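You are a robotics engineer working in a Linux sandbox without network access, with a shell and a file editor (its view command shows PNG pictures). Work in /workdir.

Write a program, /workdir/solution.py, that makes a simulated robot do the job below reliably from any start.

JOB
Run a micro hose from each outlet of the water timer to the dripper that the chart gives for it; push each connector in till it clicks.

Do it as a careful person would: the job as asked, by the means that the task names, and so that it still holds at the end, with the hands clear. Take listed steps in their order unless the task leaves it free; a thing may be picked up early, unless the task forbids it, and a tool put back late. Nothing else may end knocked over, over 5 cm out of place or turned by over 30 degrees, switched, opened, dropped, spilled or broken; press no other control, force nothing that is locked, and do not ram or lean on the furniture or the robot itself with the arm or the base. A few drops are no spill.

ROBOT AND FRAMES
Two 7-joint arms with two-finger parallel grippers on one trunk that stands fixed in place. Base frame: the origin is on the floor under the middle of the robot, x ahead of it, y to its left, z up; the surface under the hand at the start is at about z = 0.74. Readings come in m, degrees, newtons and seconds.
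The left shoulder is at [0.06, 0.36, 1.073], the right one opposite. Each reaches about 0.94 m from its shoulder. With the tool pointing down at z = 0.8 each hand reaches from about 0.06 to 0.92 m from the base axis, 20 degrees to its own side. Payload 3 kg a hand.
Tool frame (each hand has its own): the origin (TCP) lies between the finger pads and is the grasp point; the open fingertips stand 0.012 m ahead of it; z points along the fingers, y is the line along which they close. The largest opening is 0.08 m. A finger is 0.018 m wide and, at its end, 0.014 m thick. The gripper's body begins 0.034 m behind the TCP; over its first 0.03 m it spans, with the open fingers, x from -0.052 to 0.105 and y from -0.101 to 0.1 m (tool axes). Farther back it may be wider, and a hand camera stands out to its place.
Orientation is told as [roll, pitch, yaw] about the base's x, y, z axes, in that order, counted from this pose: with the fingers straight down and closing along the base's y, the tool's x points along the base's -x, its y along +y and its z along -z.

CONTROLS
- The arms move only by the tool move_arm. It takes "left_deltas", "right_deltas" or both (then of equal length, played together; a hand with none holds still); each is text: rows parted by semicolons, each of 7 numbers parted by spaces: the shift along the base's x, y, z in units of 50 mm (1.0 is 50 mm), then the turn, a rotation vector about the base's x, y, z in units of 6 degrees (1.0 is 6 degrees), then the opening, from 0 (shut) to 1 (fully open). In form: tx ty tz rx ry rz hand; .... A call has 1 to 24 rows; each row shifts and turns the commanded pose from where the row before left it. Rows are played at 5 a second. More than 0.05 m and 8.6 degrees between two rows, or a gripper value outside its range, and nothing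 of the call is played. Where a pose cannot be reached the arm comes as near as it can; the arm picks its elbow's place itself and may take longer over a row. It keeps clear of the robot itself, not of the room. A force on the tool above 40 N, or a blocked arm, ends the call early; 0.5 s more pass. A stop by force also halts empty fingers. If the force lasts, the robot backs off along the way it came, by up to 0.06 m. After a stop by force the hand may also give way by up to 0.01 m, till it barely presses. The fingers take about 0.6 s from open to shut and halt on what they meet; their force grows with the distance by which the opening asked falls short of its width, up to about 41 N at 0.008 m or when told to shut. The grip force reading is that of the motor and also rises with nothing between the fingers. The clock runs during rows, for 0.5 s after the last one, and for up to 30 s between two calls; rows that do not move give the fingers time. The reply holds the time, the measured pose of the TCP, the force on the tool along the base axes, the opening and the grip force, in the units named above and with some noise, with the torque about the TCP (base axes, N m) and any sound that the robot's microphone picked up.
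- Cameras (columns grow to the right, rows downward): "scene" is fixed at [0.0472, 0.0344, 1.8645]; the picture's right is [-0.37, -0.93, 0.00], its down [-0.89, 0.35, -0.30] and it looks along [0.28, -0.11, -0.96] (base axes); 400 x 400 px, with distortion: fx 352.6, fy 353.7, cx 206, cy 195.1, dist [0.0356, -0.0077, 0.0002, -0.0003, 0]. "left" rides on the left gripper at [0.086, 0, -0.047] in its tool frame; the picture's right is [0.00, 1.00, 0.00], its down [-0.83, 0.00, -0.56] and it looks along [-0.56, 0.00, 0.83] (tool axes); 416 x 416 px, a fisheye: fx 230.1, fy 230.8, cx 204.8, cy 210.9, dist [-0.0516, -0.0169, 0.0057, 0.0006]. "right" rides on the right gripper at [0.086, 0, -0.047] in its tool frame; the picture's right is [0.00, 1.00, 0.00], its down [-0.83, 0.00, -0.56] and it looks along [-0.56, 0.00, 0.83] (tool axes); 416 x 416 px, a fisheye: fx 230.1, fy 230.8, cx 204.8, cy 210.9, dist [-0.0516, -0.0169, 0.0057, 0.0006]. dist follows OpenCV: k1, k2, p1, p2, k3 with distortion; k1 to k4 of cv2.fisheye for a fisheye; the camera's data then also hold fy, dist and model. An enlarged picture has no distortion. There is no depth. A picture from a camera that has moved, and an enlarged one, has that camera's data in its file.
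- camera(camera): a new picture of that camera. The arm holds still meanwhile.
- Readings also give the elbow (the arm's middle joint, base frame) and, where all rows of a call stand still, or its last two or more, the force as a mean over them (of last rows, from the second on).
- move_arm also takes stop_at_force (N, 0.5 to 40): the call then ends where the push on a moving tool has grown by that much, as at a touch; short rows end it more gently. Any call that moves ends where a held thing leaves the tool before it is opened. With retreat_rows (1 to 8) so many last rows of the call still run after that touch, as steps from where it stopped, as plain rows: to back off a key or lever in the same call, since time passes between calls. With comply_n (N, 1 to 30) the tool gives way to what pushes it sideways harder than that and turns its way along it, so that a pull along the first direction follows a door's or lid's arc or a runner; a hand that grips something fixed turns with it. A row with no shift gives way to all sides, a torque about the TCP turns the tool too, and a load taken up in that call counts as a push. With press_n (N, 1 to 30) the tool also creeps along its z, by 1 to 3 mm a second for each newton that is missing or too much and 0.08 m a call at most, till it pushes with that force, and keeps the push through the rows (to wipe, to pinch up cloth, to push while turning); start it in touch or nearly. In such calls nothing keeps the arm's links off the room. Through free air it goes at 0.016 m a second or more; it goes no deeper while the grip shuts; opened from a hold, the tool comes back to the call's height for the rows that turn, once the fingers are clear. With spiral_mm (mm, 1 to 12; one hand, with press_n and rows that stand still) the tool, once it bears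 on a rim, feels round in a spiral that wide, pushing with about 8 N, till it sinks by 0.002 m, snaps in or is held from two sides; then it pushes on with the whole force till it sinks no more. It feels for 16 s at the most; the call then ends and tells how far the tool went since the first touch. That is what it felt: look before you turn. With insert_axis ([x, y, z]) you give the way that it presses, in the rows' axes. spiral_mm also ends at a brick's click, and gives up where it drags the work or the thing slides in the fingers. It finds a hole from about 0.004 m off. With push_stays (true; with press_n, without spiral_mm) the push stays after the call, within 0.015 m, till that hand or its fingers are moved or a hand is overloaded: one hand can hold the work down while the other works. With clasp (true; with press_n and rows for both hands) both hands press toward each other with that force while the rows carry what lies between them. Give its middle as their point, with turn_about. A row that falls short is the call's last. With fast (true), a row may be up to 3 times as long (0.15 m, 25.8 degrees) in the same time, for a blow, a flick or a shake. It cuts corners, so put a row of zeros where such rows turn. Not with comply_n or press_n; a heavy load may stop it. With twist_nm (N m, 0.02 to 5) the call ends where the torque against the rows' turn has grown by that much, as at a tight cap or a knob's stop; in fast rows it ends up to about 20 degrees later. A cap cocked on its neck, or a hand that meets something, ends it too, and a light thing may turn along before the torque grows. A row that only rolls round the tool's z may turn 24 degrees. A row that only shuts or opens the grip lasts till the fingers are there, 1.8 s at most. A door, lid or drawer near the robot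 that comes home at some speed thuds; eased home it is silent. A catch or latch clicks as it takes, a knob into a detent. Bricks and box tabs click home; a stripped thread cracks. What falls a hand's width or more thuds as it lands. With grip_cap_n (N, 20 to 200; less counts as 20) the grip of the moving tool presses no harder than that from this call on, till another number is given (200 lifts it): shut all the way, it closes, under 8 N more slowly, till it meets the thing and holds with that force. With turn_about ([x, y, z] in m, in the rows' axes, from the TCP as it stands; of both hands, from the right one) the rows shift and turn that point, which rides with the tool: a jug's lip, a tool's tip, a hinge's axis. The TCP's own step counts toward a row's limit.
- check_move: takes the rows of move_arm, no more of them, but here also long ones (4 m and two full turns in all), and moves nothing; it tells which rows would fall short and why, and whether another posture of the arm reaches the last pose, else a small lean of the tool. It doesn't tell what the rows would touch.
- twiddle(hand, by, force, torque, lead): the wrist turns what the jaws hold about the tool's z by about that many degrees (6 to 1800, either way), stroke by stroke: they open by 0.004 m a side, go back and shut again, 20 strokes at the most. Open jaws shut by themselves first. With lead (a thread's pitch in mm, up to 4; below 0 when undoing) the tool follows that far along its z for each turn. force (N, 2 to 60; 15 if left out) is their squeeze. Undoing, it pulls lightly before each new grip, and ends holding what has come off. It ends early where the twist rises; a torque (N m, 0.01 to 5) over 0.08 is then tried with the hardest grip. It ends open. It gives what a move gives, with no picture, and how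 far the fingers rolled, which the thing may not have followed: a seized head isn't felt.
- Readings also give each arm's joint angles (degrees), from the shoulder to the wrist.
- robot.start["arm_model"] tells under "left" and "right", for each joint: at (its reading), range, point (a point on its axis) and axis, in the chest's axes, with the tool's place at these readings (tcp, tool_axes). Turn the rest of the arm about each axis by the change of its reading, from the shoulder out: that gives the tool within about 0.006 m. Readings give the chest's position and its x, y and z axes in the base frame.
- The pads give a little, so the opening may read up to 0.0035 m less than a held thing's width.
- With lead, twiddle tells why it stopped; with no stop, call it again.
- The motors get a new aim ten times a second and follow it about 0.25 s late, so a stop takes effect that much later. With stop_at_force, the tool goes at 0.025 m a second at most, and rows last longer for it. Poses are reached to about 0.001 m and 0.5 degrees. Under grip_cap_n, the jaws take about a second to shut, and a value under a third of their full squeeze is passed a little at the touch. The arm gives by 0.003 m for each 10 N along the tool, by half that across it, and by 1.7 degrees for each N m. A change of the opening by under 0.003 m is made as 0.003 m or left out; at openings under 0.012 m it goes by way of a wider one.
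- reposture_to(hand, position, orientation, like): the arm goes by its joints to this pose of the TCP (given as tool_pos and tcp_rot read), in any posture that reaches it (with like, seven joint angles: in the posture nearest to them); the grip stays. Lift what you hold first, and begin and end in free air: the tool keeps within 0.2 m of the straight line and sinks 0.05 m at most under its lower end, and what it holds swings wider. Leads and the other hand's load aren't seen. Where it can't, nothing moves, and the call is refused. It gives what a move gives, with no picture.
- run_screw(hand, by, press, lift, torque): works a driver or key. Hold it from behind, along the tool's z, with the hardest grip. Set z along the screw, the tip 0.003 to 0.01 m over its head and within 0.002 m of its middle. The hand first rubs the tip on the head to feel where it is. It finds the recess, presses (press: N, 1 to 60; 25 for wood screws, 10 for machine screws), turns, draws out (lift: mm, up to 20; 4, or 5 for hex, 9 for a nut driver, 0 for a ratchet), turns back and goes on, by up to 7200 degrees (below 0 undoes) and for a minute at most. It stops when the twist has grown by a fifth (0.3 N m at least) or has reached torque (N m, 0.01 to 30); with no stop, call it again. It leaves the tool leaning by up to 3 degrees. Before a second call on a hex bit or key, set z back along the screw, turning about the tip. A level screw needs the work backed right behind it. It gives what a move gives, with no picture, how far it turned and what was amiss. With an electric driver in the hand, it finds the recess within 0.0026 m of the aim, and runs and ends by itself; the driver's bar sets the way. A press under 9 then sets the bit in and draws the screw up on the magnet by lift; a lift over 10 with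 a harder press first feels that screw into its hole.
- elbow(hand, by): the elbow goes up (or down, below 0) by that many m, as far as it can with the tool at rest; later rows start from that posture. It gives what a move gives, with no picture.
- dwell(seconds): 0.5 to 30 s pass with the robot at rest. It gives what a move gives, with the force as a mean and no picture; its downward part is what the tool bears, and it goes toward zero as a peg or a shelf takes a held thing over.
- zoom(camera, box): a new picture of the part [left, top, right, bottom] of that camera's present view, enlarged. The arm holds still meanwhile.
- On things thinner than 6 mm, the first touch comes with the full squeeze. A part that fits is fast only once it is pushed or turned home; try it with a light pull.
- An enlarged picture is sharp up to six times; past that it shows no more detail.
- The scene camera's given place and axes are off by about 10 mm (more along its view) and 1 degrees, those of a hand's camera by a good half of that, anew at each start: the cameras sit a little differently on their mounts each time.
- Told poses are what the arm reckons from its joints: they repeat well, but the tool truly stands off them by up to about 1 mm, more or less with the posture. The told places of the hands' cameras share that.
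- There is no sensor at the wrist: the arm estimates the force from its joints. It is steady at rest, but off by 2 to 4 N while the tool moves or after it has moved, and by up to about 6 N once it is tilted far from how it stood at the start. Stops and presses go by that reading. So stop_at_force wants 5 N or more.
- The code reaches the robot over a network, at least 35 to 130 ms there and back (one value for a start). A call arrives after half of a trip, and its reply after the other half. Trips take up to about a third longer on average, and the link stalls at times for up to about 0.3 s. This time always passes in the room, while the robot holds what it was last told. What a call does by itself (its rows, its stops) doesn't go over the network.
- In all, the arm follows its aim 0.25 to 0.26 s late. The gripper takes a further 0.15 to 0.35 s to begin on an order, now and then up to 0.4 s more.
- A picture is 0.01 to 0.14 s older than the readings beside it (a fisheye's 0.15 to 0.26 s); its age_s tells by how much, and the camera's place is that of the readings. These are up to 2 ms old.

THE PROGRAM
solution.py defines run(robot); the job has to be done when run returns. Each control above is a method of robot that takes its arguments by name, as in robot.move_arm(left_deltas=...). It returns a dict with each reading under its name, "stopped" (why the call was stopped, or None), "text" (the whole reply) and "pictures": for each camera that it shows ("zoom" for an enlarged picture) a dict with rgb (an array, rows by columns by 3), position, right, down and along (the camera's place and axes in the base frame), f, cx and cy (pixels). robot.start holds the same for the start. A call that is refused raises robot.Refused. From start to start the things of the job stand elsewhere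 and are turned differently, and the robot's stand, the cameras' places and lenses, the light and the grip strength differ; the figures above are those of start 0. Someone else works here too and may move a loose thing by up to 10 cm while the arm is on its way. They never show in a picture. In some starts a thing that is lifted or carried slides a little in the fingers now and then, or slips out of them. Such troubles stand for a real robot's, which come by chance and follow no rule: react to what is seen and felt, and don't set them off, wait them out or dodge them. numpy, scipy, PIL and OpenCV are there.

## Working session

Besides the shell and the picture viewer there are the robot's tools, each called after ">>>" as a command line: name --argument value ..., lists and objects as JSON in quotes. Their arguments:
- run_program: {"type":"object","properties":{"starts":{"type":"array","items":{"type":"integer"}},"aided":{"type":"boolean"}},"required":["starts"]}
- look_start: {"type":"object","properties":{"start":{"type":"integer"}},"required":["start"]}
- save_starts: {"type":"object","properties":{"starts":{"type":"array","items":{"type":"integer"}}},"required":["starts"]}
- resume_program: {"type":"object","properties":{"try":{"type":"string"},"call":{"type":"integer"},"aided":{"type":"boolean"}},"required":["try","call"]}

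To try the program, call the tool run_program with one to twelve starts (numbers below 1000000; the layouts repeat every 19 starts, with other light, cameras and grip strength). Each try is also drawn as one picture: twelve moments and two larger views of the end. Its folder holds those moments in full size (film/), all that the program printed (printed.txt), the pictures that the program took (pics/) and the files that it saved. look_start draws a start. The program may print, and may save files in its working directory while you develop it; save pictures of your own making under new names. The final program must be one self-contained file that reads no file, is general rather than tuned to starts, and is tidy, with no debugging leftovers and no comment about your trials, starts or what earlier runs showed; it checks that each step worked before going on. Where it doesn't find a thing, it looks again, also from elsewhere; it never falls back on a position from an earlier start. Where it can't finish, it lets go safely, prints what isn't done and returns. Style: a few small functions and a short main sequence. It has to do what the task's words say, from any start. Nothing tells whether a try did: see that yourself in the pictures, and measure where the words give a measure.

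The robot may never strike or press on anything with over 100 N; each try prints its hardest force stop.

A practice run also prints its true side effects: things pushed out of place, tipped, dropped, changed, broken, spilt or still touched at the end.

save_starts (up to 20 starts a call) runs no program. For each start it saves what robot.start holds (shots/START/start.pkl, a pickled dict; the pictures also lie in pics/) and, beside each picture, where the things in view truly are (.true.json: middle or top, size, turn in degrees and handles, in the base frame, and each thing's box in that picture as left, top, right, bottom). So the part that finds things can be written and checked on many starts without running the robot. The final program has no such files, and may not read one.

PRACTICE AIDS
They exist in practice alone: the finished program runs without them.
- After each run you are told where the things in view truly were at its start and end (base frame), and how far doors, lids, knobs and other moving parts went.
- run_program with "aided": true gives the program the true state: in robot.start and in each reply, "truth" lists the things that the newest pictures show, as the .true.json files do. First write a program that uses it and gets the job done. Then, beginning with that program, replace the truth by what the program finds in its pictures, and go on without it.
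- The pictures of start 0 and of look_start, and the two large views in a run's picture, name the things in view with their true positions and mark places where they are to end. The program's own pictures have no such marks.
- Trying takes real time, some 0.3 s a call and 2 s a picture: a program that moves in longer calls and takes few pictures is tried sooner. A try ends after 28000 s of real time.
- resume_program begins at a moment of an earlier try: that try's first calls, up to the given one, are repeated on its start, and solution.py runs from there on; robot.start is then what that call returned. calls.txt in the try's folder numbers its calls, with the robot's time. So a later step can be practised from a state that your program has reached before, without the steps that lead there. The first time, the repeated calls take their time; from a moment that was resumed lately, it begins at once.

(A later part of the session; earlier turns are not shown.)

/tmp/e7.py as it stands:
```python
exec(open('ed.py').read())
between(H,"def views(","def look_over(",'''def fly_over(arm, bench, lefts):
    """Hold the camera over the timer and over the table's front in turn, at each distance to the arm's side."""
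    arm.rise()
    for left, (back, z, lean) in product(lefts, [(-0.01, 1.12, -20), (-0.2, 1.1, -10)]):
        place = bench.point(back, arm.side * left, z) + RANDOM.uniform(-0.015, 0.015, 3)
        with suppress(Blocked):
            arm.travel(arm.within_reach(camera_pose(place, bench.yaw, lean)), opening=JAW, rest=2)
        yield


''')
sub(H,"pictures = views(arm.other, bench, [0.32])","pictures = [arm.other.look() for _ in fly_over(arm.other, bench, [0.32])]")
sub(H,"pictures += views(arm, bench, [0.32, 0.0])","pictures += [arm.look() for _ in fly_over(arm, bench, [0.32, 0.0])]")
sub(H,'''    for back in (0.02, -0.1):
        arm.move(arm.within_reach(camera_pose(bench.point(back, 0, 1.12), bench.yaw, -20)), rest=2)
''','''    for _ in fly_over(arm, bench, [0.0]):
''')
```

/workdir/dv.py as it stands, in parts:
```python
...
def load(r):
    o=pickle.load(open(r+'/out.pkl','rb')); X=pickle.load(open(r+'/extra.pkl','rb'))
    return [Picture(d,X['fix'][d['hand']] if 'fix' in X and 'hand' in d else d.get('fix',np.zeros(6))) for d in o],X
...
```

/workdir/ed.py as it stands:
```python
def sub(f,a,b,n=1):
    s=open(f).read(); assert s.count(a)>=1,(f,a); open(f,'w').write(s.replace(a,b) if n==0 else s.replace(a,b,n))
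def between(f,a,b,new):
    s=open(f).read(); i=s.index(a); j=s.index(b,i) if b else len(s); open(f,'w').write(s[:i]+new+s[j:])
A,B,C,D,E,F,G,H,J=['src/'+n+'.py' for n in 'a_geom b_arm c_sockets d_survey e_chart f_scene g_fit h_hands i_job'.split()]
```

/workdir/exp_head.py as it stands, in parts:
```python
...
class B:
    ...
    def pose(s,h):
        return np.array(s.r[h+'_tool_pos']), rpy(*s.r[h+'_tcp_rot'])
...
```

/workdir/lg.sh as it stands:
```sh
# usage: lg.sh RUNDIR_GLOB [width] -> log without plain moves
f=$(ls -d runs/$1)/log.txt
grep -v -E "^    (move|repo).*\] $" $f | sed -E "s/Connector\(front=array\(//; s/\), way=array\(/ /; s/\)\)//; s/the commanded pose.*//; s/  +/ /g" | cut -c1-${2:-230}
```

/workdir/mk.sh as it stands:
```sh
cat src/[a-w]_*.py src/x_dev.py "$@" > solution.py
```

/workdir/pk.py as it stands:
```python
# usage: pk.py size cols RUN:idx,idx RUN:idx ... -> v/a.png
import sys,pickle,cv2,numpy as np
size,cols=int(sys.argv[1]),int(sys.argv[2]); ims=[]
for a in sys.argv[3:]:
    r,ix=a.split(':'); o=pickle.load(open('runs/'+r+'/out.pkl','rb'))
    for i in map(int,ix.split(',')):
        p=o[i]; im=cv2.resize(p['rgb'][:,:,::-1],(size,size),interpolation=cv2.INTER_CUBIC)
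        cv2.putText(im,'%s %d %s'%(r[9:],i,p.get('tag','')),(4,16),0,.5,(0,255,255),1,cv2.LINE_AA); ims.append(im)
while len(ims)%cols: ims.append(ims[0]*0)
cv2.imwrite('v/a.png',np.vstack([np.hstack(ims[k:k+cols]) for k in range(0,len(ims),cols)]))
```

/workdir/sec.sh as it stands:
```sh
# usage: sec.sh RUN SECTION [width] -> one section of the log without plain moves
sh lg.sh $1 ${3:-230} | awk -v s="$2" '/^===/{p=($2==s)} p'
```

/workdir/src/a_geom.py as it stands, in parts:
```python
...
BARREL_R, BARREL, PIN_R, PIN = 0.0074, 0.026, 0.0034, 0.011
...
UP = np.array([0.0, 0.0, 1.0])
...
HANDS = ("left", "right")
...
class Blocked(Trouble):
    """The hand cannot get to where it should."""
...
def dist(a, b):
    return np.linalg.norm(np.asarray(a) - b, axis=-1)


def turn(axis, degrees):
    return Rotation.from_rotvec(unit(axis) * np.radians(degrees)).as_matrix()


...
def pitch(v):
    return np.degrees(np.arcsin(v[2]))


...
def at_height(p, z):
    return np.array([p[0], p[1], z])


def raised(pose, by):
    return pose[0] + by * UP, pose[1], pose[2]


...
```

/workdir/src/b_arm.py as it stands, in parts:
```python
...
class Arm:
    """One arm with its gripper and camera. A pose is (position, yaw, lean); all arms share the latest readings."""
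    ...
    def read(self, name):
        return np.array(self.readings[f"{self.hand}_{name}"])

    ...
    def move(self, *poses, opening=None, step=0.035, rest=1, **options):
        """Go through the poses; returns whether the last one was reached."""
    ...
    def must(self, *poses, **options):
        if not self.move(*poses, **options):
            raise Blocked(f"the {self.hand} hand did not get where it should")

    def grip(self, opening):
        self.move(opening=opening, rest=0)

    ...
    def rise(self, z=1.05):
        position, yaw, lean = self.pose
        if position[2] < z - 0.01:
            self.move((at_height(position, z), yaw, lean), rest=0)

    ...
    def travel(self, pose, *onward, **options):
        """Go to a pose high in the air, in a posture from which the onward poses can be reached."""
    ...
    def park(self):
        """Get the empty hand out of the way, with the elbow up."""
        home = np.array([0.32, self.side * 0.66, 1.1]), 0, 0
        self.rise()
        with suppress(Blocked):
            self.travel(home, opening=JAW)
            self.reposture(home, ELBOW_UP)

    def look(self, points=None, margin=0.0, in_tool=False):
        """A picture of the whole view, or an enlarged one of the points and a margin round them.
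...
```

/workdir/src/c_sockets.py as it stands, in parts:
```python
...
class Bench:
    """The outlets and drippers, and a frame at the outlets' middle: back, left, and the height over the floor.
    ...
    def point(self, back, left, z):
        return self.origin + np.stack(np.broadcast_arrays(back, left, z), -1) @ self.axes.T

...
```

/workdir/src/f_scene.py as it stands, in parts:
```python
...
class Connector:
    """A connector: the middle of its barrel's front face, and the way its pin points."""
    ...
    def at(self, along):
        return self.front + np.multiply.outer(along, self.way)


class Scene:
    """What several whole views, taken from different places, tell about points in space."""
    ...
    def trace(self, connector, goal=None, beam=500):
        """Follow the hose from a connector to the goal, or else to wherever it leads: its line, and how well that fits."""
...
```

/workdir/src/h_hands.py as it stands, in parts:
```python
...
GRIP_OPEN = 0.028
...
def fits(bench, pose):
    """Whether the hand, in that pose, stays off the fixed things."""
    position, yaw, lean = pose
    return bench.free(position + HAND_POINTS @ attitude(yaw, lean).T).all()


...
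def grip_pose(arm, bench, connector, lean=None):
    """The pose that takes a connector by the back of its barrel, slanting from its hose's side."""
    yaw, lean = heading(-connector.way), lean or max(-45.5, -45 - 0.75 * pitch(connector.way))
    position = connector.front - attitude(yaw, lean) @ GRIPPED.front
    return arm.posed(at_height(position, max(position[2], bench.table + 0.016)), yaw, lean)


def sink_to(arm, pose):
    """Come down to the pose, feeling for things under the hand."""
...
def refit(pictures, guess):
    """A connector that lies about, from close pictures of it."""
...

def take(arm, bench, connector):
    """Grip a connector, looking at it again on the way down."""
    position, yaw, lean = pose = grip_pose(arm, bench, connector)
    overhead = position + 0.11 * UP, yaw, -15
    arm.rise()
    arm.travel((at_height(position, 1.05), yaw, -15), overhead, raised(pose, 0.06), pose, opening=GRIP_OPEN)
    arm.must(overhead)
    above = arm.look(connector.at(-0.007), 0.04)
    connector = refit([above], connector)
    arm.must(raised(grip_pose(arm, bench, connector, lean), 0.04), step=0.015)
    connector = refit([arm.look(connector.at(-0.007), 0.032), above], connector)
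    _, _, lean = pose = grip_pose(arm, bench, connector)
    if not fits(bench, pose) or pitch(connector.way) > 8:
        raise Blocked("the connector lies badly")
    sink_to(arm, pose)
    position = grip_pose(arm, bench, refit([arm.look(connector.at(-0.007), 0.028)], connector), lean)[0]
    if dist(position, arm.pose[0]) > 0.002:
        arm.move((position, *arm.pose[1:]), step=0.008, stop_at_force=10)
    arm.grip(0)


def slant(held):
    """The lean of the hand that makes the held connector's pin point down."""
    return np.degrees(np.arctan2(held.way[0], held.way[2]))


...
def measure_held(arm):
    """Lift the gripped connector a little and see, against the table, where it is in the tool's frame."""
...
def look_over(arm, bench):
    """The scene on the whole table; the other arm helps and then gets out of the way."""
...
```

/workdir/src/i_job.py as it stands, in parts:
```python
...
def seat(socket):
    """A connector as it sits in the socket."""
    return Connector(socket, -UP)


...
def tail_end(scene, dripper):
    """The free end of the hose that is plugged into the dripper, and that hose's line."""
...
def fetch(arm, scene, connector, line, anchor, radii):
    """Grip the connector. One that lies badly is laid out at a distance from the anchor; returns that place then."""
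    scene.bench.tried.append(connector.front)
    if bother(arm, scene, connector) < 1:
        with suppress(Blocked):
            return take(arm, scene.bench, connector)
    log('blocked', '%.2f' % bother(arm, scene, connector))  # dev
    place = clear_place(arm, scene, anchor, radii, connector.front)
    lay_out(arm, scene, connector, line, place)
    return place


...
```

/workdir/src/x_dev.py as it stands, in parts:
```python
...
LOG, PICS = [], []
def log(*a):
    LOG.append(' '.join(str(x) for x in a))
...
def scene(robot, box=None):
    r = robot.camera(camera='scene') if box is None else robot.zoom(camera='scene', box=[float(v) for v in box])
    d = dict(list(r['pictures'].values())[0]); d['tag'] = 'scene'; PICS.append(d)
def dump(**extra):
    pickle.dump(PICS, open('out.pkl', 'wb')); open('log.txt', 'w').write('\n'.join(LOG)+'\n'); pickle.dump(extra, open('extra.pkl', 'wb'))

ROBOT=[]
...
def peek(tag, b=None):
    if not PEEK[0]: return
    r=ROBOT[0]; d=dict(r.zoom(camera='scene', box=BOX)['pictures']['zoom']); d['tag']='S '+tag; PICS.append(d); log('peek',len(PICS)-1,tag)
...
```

```bash
cd /workdir; sh sec.sh 032_start60 O2 170 | grep -E "^(refit|held|slid|blocked|lay_out|TROUBLE|LAID)" | head -24; grep "^hole" runs/032_start61/log.txt | cut -c6- | tr '\n' ' '; echo;  grep "^hole" runs/032_start68/log.txt | cut -c6- | tr '\n' ' '; ix=$(sh sec.sh 032_start60 O2 | grep -E "^(refit|held)" | head -12 | awk '{printf "%s,",$2}' | sed 's/,$//'); python pk.py 300 4 032_start60:$ix
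```

```text
blocked 1.01
lay_out [-0.1069 0.2008 0.7526] [-0.097 0.2014 0.7564] -176.50582433083832 -> [-0.1528 0.1545 0.7588] -206.0
LAID
refit 134 [0.3075, 0.0037, 0.7476] [-0.9702, -0.2423, -0.0007] 0.59 0.78 moved [-0.257 1.7105 -2.2116]
refit 135 [0.308 , 0.0036, 0.7467] [-0.9698, -0.2395, -0.047 ] 0.63 0.67 moved [ 0.4575 -0.0629 -0.9087]
refit 136 [0.3124, 0.0024, 0.7536] [-0.9154, -0.2707, 0.2979] 0.90 0.29 moved [ 4.4058 -1.231 6.8644]
held 137 [13.2142 -0.262 23.901 ] 56.8 0.94 0.31 0.0132
TROUBLE the connector is not held well
refit 145 [0.3165, 0.0172, 0.7481] [-0.9617, -0.2739, -0.0083] 0.58 0.76 moved [ 0.843 1.7267 -2.0891]
refit 146 [0.3169, 0.0169, 0.7478] [-0.9583, -0.2846, -0.0249] 0.66 0.66 moved [ 0.343 -0.2714 -0.3844]
refit 147 [0.3208, 0.0154, 0.7527] [-0.8995, -0.3257, 0.2911] 0.88 0.21 moved [ 3.9258 -1.5394 4.9113]
held 148 [13.5497 0.4096 21.6552] 59.2 0.96 0.48 0.0132
TROUBLE the connector is not held well
blocked 1.01
lay_out [-0.1452 0.1691 0.7498] [-0.126 0.1749 0.7564] -162.60482091445448 -> [-0.1536 0.127 0.7618] -200.0
LAID
refit 163 [ 0.2955, -0.0258, 0.7493] [-0.9267, -0.3755, 0.0116] 0.62 0.80 moved [-0.7208 1.3439 -2.4021]
refit 164 [ 0.2962, -0.0254, 0.7461] [-0.9215, -0.3883, -0.0066] 0.63 0.58 moved [ 0.7633 0.3704 -3.1594]
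refit 165 [ 0.2986, -0.0248, 0.7525] [-0.876 , -0.3577, 0.3236] 0.96 0.31 moved [2.3878 0.5535 6.3825]
held 166 [14.5642 1.3134 24.1181] 56.0 0.95 0.54 0.0132
TROUBLE the connector is not held well
refit 174 [ 0.3008, -0.021 , 0.7431] [-0.7676, -0.3397, -0.5435] 0.84 0.61 moved [ 0.0725 2.7508 -6.1973]
refit 175 [ 0.2997, -0.0213, 0.7486] [-0.9189, -0.3945, -0.0018] 0.66 0.77 moved [-1.1077 -0.2812 5.4343]
refit 176 [ 0.3021, -0.0204, 0.7521] [-0.8367, -0.3186, 0.4454] 0.94 0.23 moved [2.4409 0.9054 3.5537]
-0.000 -0.000 -0.000 -0.000 0.251 -0.000 -0.000 -0.000 0.067 -0.000 0.027 0.059 -0.000 -0.000 -0.000 -0.000 0.165 -0.000 0.007 -0.000 0.003 -0.000 0.002 0.038 -0.000 -0.000 -0.000 -0.000 0.234 0.000 -0.000 -0.000 0.074 0.039 0.003 0.049 -0.000 0.002 -0.000 -0.000 0.134 -0.000 0.103 0.003 0.016 0.008 0.007 0.002 
-0.000 -0.000 -0.000 -0.000 -0.000 -0.000 -0.000 -0.000 -0.000 -0.000 0.045 0.044 -0.000 -0.000 -0.000 -0.000 -0.000 -0.000 0.023 -0.000 0.000 -0.000 0.000 0.013 
```

View /workdir/v/a.png

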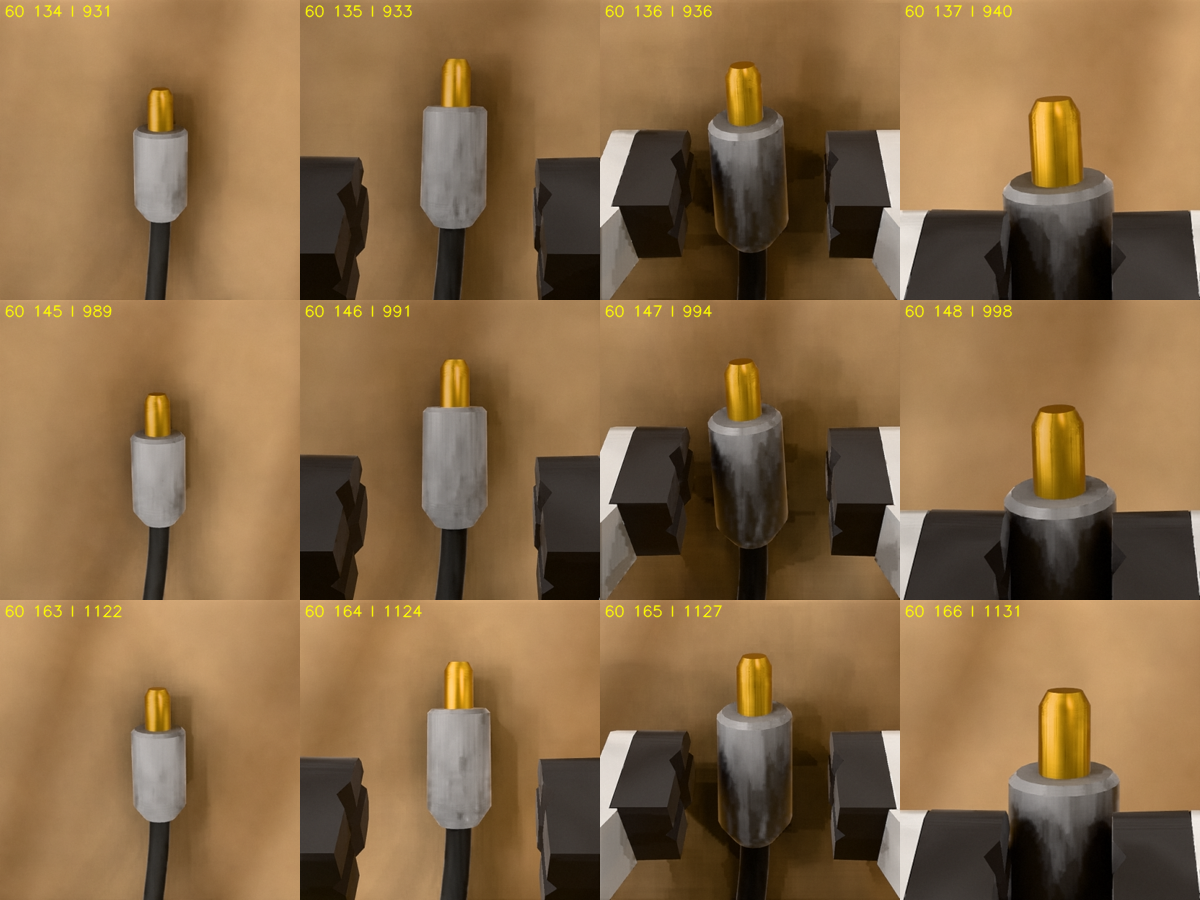

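```bash
cd /workdir && cat > t34.py <<'EOF'
# for each take of a tail: pitch before, pitch under the hand, slant in the hand, height of the hose behind the connector
exec(open('dv.py').read())
import re
from multiprocessing import Pool
def vec(l): return [np.array(eval(x)) for x in re.findall(r'array\((\[[^]]*\])',l)]
def one(r):
    P,X=load(r); b=Bench(X['S'][:6],X['S'][6:]); out=[]; R=[]
    for l in open(r+'/log.txt'):
        if l.startswith('==='): sec=l.split()[1]
        if l.startswith('scene'): ix=eval(l[6:]); R=[]
        if l.startswith('refit'): R.append(Connector(*vec(l)))
        if l.startswith('held') and sec[0]=='O' and len(R)==3:
            s=float(l.split(']')[1].split()[0]); src=b.drippers[int(sec[1])]
            line,sc=Scene([P[i] for i in ix],b).trace(R[1],seat(src))
            out.append((r[5:],sec,dist(at_height(R[1].front-src,0),0),pitch(R[1].way),pitch(R[2].way),s,((line[[3,6,9,12,16,20]][:,2]-b.table)*1000).round(0),sc))
    return out
o=sum(Pool(2).map(one,['runs/032_start60']+[r for r in sorted(glob.glob('runs/0[23][089]_*')) if r!='runs/029_start50' and r[5:8] in('028','029','030')]),[])
pickle.dump(o,open('t34.pkl','wb'))
for q in o[:8]: print('%s %s r%.3f p%.0f->%.0f s%.0f %s %.1f'%q)
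o=[q for q in o if q[0][:3]!='032']
for lo,hi in((-60,-30),(-30,-22),(-22,-14),(-14,-6),(-6,9)):
    s=np.array([[q[2],q[4]-q[3],q[5],*q[6]] for q in o if lo<q[3]<=hi]); print(lo,hi,len(s),'r %.3f dp %.0f'%tuple(s[:,:2].mean(0)),'slant',np.percentile(s[:,2],[0,25,50,75,100]).round(0),s[:,3:].mean(0).round(0))
for q in o:
    if q[3]>-8: print('%s %s r%.3f p%.0f->%.0f s%.0f %s %.1f'%q)
EOF
python t34.py | head -50
```

```text
032_start60 O2 r0.255 p-3->17 s57 [12. 20. 31. 43. 58. 71.] 0.8
032_start60 O2 r0.254 p-1->17 s59 [ 9. 18. 29. 41. 57. 71.] 0.8
032_start60 O2 r0.256 p-0->19 s56 [ 9. 18. 29. 42. 59. 71.] 0.8
032_start60 O2 r0.254 p-0->26 s56 [11. 19. 29. 41. 56. 70.] 0.8
032_start60 O2 r0.250 p-1->20 s56 [10. 16. 29. 41. 57. 71.] 0.8
032_start60 O2 r0.247 p-2->21 s56 [ 9. 18. 29. 43. 59. 70.] 0.8
032_start60 O2 r0.246 p-1->20 s58 [ 9. 18. 28. 41. 57. 70.] 0.8
032_start60 O2 r0.241 p-2->25 s60 [ 8. 16. 27. 39. 56. 71.] 0.8
-60 -30 3 r 0.228 dp 8 slant [38. 41. 45. 46. 48.] [33. 39. 48. 59. 75. 92.]
-30 -22 50 r 0.250 dp 6 slant [33. 42. 46. 48. 58.] [26. 34. 44. 55. 72. 89.]
-22 -14 62 r 0.256 dp 6 slant [40. 46. 48. 50. 52.] [20. 25. 33. 44. 60. 75.]
-14 -6 39 r 0.257 dp 6 slant [44. 47. 48. 50. 55.] [15. 20. 27. 37. 52. 68.]
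-6 9 12 r 0.252 dp 3 slant [36. 44. 47. 49. 50.] [10. 12. 16. 23. 36. 53.]
028_start52 O3 r0.257 p-7->-1 s50 [13. 16. 21. 28. 43. 60.] 0.8
028_start52 O5 r0.258 p-3->-1 s48 [13. 16. 22. 31. 48. 62.] 0.9
029_start39 O0 r0.259 p-6->-1 s49 [11. 15. 21. 29. 44. 59.] 0.8
029_start39 O5 r0.251 p-6->-2 s48 [10. 13. 18. 26. 41. 57.] 0.5
029_start42 O0 r0.247 p-7->21 s47 [11. 15. 20. 28. 42. 59.] 0.9
029_start42 O5 r0.257 p-6->-2 s49 [11. 14. 17. 24. 40. 56.] 0.9
029_start49 O0 r0.254 p-4->-1 s48 [10. 14. 18. 28. 44. 59.] 0.9
029_start49 O5 r0.258 p-5->-0 s49 [11. 14. 19. 26. 40. 56.] 0.7
030_start50 O1 r0.263 p-7->8 s52 [14. 25. 38. 50. 69. 87.] 0.9
030_start50 O0 r0.225 p1->10 s44 [ 8. 10. 14. 23. 40. 56.] 0.9
030_start57 O0 r0.247 p-8->-2 s48 [12. 17. 22. 32. 49. 64.] 0.8
030_start61 O3 r0.260 p0->-2 s44 [ 7.  7.  9. 12. 21. 40.] 0.7
030_start61 O3 r0.248 p0->0 s36 [ 8.  9. 11. 15. 26. 44.] 0.7
030_start61 O3 r0.261 p-1->-4 s45 [ 9.  9. 10. 13. 24. 42.] 0.7
030_start61 O5 r0.228 p-3->1 s47 [10. 13. 19. 29. 43. 59.] 0.6
030_start68 O0 r0.262 p-0->-1 s44 [ 9. 10. 12. 16. 27. 41.] 0.9
030_start68 O5 r0.256 p-6->-1 s50 [13. 17. 22. 29. 41. 59.] 0.6
```

```bash
cd /workdir && cat > /tmp/e8.py <<'EOF'
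exec(open('ed.py').read())
between(H,"def take(","def slant(",'''def swung(connector, degrees):
    """The connector turned about the upright through its barrel's middle."""
    way = turn(UP, degrees) @ connector.way
    return Connector(connector.at(-BARREL / 2) + BARREL / 2 * way, way)


def take(arm, bench, connector, skew):
    """Grip a connector, looking at it again on the way down; with skew, the hand comes down beside its hose."""
    position, yaw, lean = pose = grip_pose(arm, bench, swung(connector, skew))
    overhead = position + 0.11 * UP, yaw, -15
    arm.rise()
    arm.travel((at_height(position, 1.05), yaw, -15), overhead, raised(pose, 0.06), pose, opening=GRIP_OPEN + abs(skew) / 4000)
    arm.must(overhead)
    above = arm.look(connector.at(-0.007), 0.04)
    connector = refit([above], connector)
    arm.must(raised(grip_pose(arm, bench, swung(connector, skew), lean), 0.04), step=0.015)
    connector = refit([arm.look(connector.at(-0.007), 0.032), above], connector)
    _, _, lean = pose = grip_pose(arm, bench, swung(connector, skew))
    if not fits(bench, pose) or pitch(connector.way) > 8:
        raise Blocked("the connector lies badly")
    sink_to(arm, pose)
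    connector = refit([arm.look(connector.at(-0.007), 0.028)], connector)
    position = grip_pose(arm, bench, swung(connector, skew), lean)[0]
    if dist(position, arm.pose[0]) > 0.002:
        arm.move((position, *arm.pose[1:]), step=0.008, stop_at_force=10)
    arm.grip(0)


''')
sub(J,"return take(arm, scene.bench, connector)","return take(arm, scene.bench, connector, 0)")
EOF
python /tmp/e8.py; python - <<'EOF'
import pickle,numpy as np
X=pickle.load(open('runs/032_start60/extra.pkl','rb'))
open('e12.py','w').write('''
S=np.array(%s); FIX=np.array(%s)
def run(robot):
    ROBOT.append(robot)
    readings=dict(robot.start); l,r=[Arm(robot,h,readings) for h in HANDS]; l.other,r.other=r,l; l.fix[:],r.fix[:]=FIX
    b=Bench(S[:6],S[6:]); b.tails={2:b.point(-0.15,0.15,0.745)}
    try:
        for skew in (25,-25,15,-15,35,0):
            try:
                c,line=tail_end(look_over(l,b),2); take(l,b,c,skew); peek('took'); home=l.pose
                try: measure_held(l)
                finally: l.move(raised(home,0.003),step=0.008,stop_at_force=10)
            except Trouble as t: log(t)
            l.grip(GRIP_OPEN); l.park()
            print(skew,*['%%.0f'%%pitch(eval(x[x.rindex('array')+5:].split(')')[0]+')')) for x in LOG if x.startswith('refit')][-3:],[x for x in LOG if x.startswith('held')][-1:])
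    finally: dump()
'''%(X['S'].round(5).tolist(),[X['fix'][h].round(5).tolist() for h in ('left','right')]))
EOF
sh mk.sh e12.py; awk '/^=== O2/{p=1} p' runs/032_start60/log.txt | awk '/^LAID/{q=1} q' | grep -m1 "^    repo l" | cut -c1-40; t=$(awk '/^=== O2/{p=1} p' runs/032_start60/log.txt | awk '/^LAID/{q=1} q' | grep -m1 "^    repo l" | awk '{print $3}'); grep " $t s" runs/032_start60/calls.txt
```

```text
    repo l 892.0 [0.3198, 0.66, 1.1004] 
595 892.0 s reposture_to
```

>>> resume_program --try "032_start60" --call 595

```text
start 60: the program ran to its end; ended at 1167 s after 233 calls; force stops 0; side effects: none; picture: runs/033_start60/film.png
truly, at the start (base frame, m): micro hose middle [0.268, 0.085, 0.744]; hose connector middle [0.28, 0.271, 0.747], turned 176.0 degrees; hose connector middle [0.257, -0.101, 0.747], turned 176.0 degrees; micro hose middle [0.288, -0.318, 0.744]; hose connector middle [0.289, -0.131, 0.747], turned 179.0 degrees; hose connector middle [0.287, -0.505, 0.747], turned 179.0 degrees; micro hose middle [0.356, 0.144, 0.744]; hose connector middle [0.377, 0.329, 0.747], turned 173.0 degrees; hose connector middle [0.334, -0.042, 0.747], turned 173.0 degrees; micro hose middle [0.335, -0.294, 0.744]; hose connector middle [0.344, -0.108, 0.747], turned 177.0 degrees; hose connector middle [0.327, -0.481, 0.747], turned 177.0 degrees; micro hose middle [0.39, 0.083, 0.744]; hose connector middle [0.402, 0.27, 0.747], turned 176.0 degrees; hose connector middle [0.379, -0.103, 0.747], turned 176.0 degrees; micro hose middle [0.376, -0.385, 0.744]
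truly, at the end (base frame, m): micro hose middle [0.601, -0.477, 0.811]; hose connector middle [0.578, -0.632, 0.748], turned 134.0 degrees; hose connector middle [0.54, -0.375, 0.808], turned -179.0 degrees; micro hose middle [0.469, -0.009, 0.817]; hose connector middle [0.326, 0.011, 0.748], turned -68.0 degrees; hose connector middle [0.54, -0.105, 0.808], turned -13.0 degrees; micro hose middle [0.602, 0.176, 0.82]; hose connector middle [0.54, 0.075, 0.808], turned -1.0 degrees; hose connector middle [0.585, 0.329, 0.749], turned 143.0 degrees; micro hose middle [0.513, -0.294, 0.83]; hose connector middle [0.387, -0.346, 0.75], turned 64.0 degrees; hose connector middle [0.54, -0.194, 0.808], turned 138.0 degrees; micro hose middle [0.54, 0.117, 0.828]; hose connector middle [0.54, -0.015, 0.808], turned 1.0 degrees; hose connector middle [0.472, 0.255, 0.75], turned -160.0 degrees; micro hose middle [0.545, -0.412, 0.829]
25 -3 -0 []
-25 -3 -4 -1 ['held 18 [16.4129  2.0092 27.4091] 44.0 0.95 0.59 0.0136']
15 -2 -1 -4 ['held 29 [15.479   0.7485 26.3455] 44.0 0.94 0.54 0.0136']
-15 0 -0 33 ['held 40 [16.2148  1.8109 21.9618] 57.7 0.97 0.65 0.0134']
35 33 -1 -1 ['held 40 [16.2148  1.8109 21.9618] 57.7 0.97 0.65 0.0134']
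0 -35 -0 17 ['held 59 [16.1845  0.6892 20.7714] 59.4 0.96 0.64 0.0136']
```

```bash
cd /workdir && sh lg.sh 033_start60 220 | grep -v -E "^(scene|ties| \[|peek)" | cut -c1-200; python pk.py 300 4 033_start60:7,16,18,27,29,38,48,49
```

```text
refit 6 [0.311 , 0.0036, 0.7459] [-0.9673, -0.2497, -0.0438] 0.77 0.73 moved [ 0.5111 3.1655 -3.0199]
refit 7 [0.3102, 0.0029, 0.7494] [-0.9669, -0.2551, -0.0067] 0.67 0.82 moved [-0.762 -0.7597 3.4753]
the connector lies badly
refit 14 [0.3118, 0.003 , 0.744 ] [-0.9652, -0.2557, -0.0551] 0.80 0.66 moved [ 1.2966 1.3594 -6.4951]
refit 15 [0.3122, 0.0027, 0.7428] [-0.9637, -0.2573, -0.0712] 0.56 0.53 moved [ 0.3741 -0.2699 -1.1826]
refit 16 [0.3114, 0.0029, 0.7461] [-0.955 , -0.2957, -0.0241] 0.84 0.43 moved [-0.8253 0.1777 3.3497]
held 18 [16.4129 2.0092 27.4091] 44.0 0.95 0.59 0.0136
refit 25 [0.3106, 0.0085, 0.7461] [-0.9763, -0.2137, -0.0341] 0.70 0.77 moved [-0.4381 1.6929 -0.6179]
refit 26 [0.3103, 0.0082, 0.7476] [-0.9756, -0.2181, -0.0236] 0.71 0.79 moved [-0.3175 -0.3077 1.4278]
refit 27 [0.3105, 0.0078, 0.7483] [-0.9745, -0.2117, -0.0739] 0.90 0.33 moved [ 0.1623 -0.3841 0.6957]
held 29 [15.479 0.7485 26.3455] 44.0 0.94 0.54 0.0136
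refit 36 [0.3115, 0.0051, 0.7494] [-0.95 , -0.3122, 0.0009] 0.59 0.75 moved [0.2154 0.6955 0.0166]
refit 37 [0.3117, 0.005 , 0.7487] [-0.9487, -0.3162, -0.006 ] 0.64 0.81 moved [ 0.1989 -0.1117 -0.7232]
refit 38 [0.3145, 0.0037, 0.7512] [-0.7851, -0.3027, 0.5404] 0.79 0.21 moved [ 2.8169 -1.3355 2.542 ]
held 40 [16.2148 1.8109 21.9618] 57.7 0.97 0.65 0.0134
the connector is not held well
refit 47 [0.3147, 0.0072, 0.7472] [-0.9436, -0.3306, -0.0157] 0.70 0.81 moved [-0.2734 0.9505 -1.8796]
refit 48 [0.3145, 0.0074, 0.7472] [-0.9457, -0.3248, -0.0141] 0.68 0.67 moved [-0.1652 0.1984 -0.0626]
the connector lies badly
refit 55 [0.3163, 0.0073, 0.7423] [-0.7728, -0.2796, -0.5698] 0.89 0.67 moved [ 1.2979 2.5491 -6.398 ]
refit 56 [0.3148, 0.007 , 0.7487] [-0.9467, -0.3221, -0.004 ] 0.63 0.81 moved [-1.5299 -0.2978 6.4279]
refit 57 [0.3179, 0.0052, 0.7512] [-0.8901, -0.3441, 0.2989] 0.93 0.23 moved [ 3.1584 -1.7478 2.5051]
held 59 [16.1845 0.6892 20.7714] 59.4 0.96 0.64 0.0136
the connector is not held well
```

View /workdir/v/a.png

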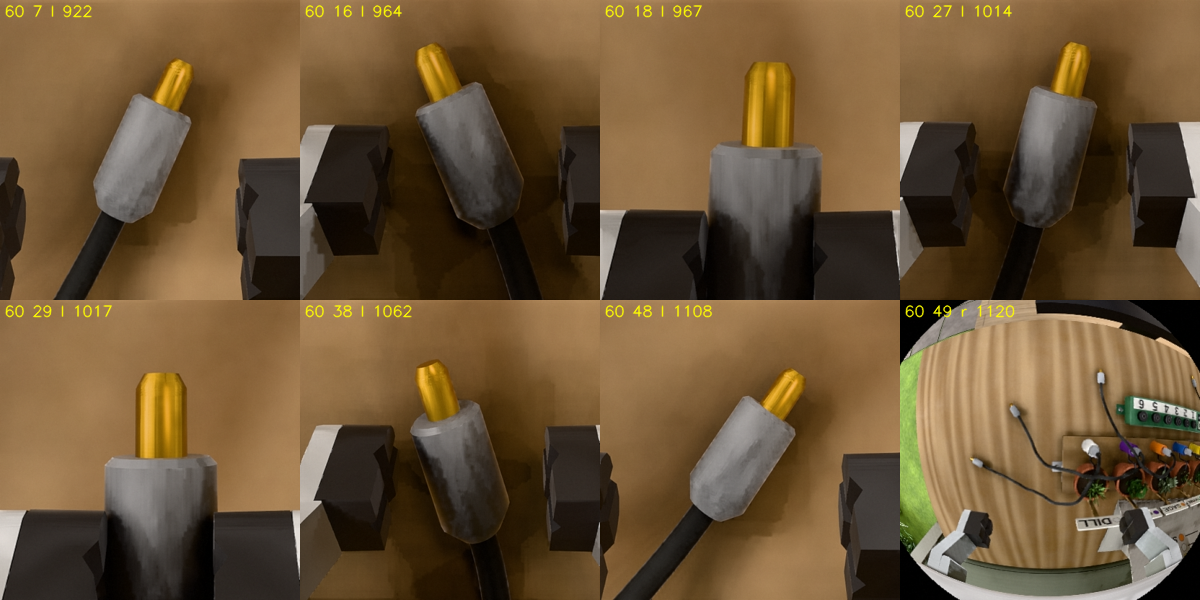

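```bash
cd /workdir && ls && wc -l src/*.py && cat mk.sh && cat e7.py && cat ed.py
```

```text
dv.py
e1.py
e10.py
e11.py
e12.py
e1h.py
e2.py
e2h.py
e3.py
e4.py
e5.py
e6.py
e7.py
e8.py
e9.py
ed.py
exp_head.py
kin.py
kin2.py
lg.sh
mk.sh
pics
pk.py
runs
sec.sh
sheet.py
shots
sm.sh
sol_023.py
sol_026.py
sol_028.py
sol_029.py
solution.py
src
src_old1
src_old2
src_old3
src_old4
src_old5
st.py
start0
t1.py
t10.py
t11.py
t12.py
t13.py
t14.py
t15.py
t16.py
t17.py
t18.py
t19.py
t2.py
t20.py
t21.py
t22.py
t23.py
t24.py
t25.py
t26.py
t27.py
t28.py
t29.py
t3.py
t30.py
t31.py
t32.py
t33.py
t34.pkl
t34.py
t4.py
t5.py
t6.py
t7.py
t8.py
t9.py
v
  151 src/a_geom.py
  169 src/b_arm.py
  143 src/c_sockets.py
   63 src/d_survey.py
   48 src/e_chart.py
  119 src/f_scene.py
   79 src/g_fit.py
  258 src/h_hands.py
  206 src/i_job.py
   42 src/x_dev.py
 1278 total
cat src/[a-w]_*.py src/x_dev.py "$@" > solution.py
X = {}
_run = run
def run(robot):
    ROBOT.append(robot)
    try: _run(robot)
    finally: dump(**X)
def sub(f,a,b,n=1):
    s=open(f).read(); assert s.count(a)>=1,(f,a); open(f,'w').write(s.replace(a,b) if n==0 else s.replace(a,b,n))
def between(f,a,b,new):
    s=open(f).read(); i=s.index(a); j=s.index(b,i) if b else len(s); open(f,'w').write(s[:i]+new+s[j:])
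A,B,C,D,E,F,G,H,J=['src/'+n+'.py' for n in 'a_geom b_arm c_sockets d_survey e_chart f_scene g_fit h_hands i_job'.split()]
```

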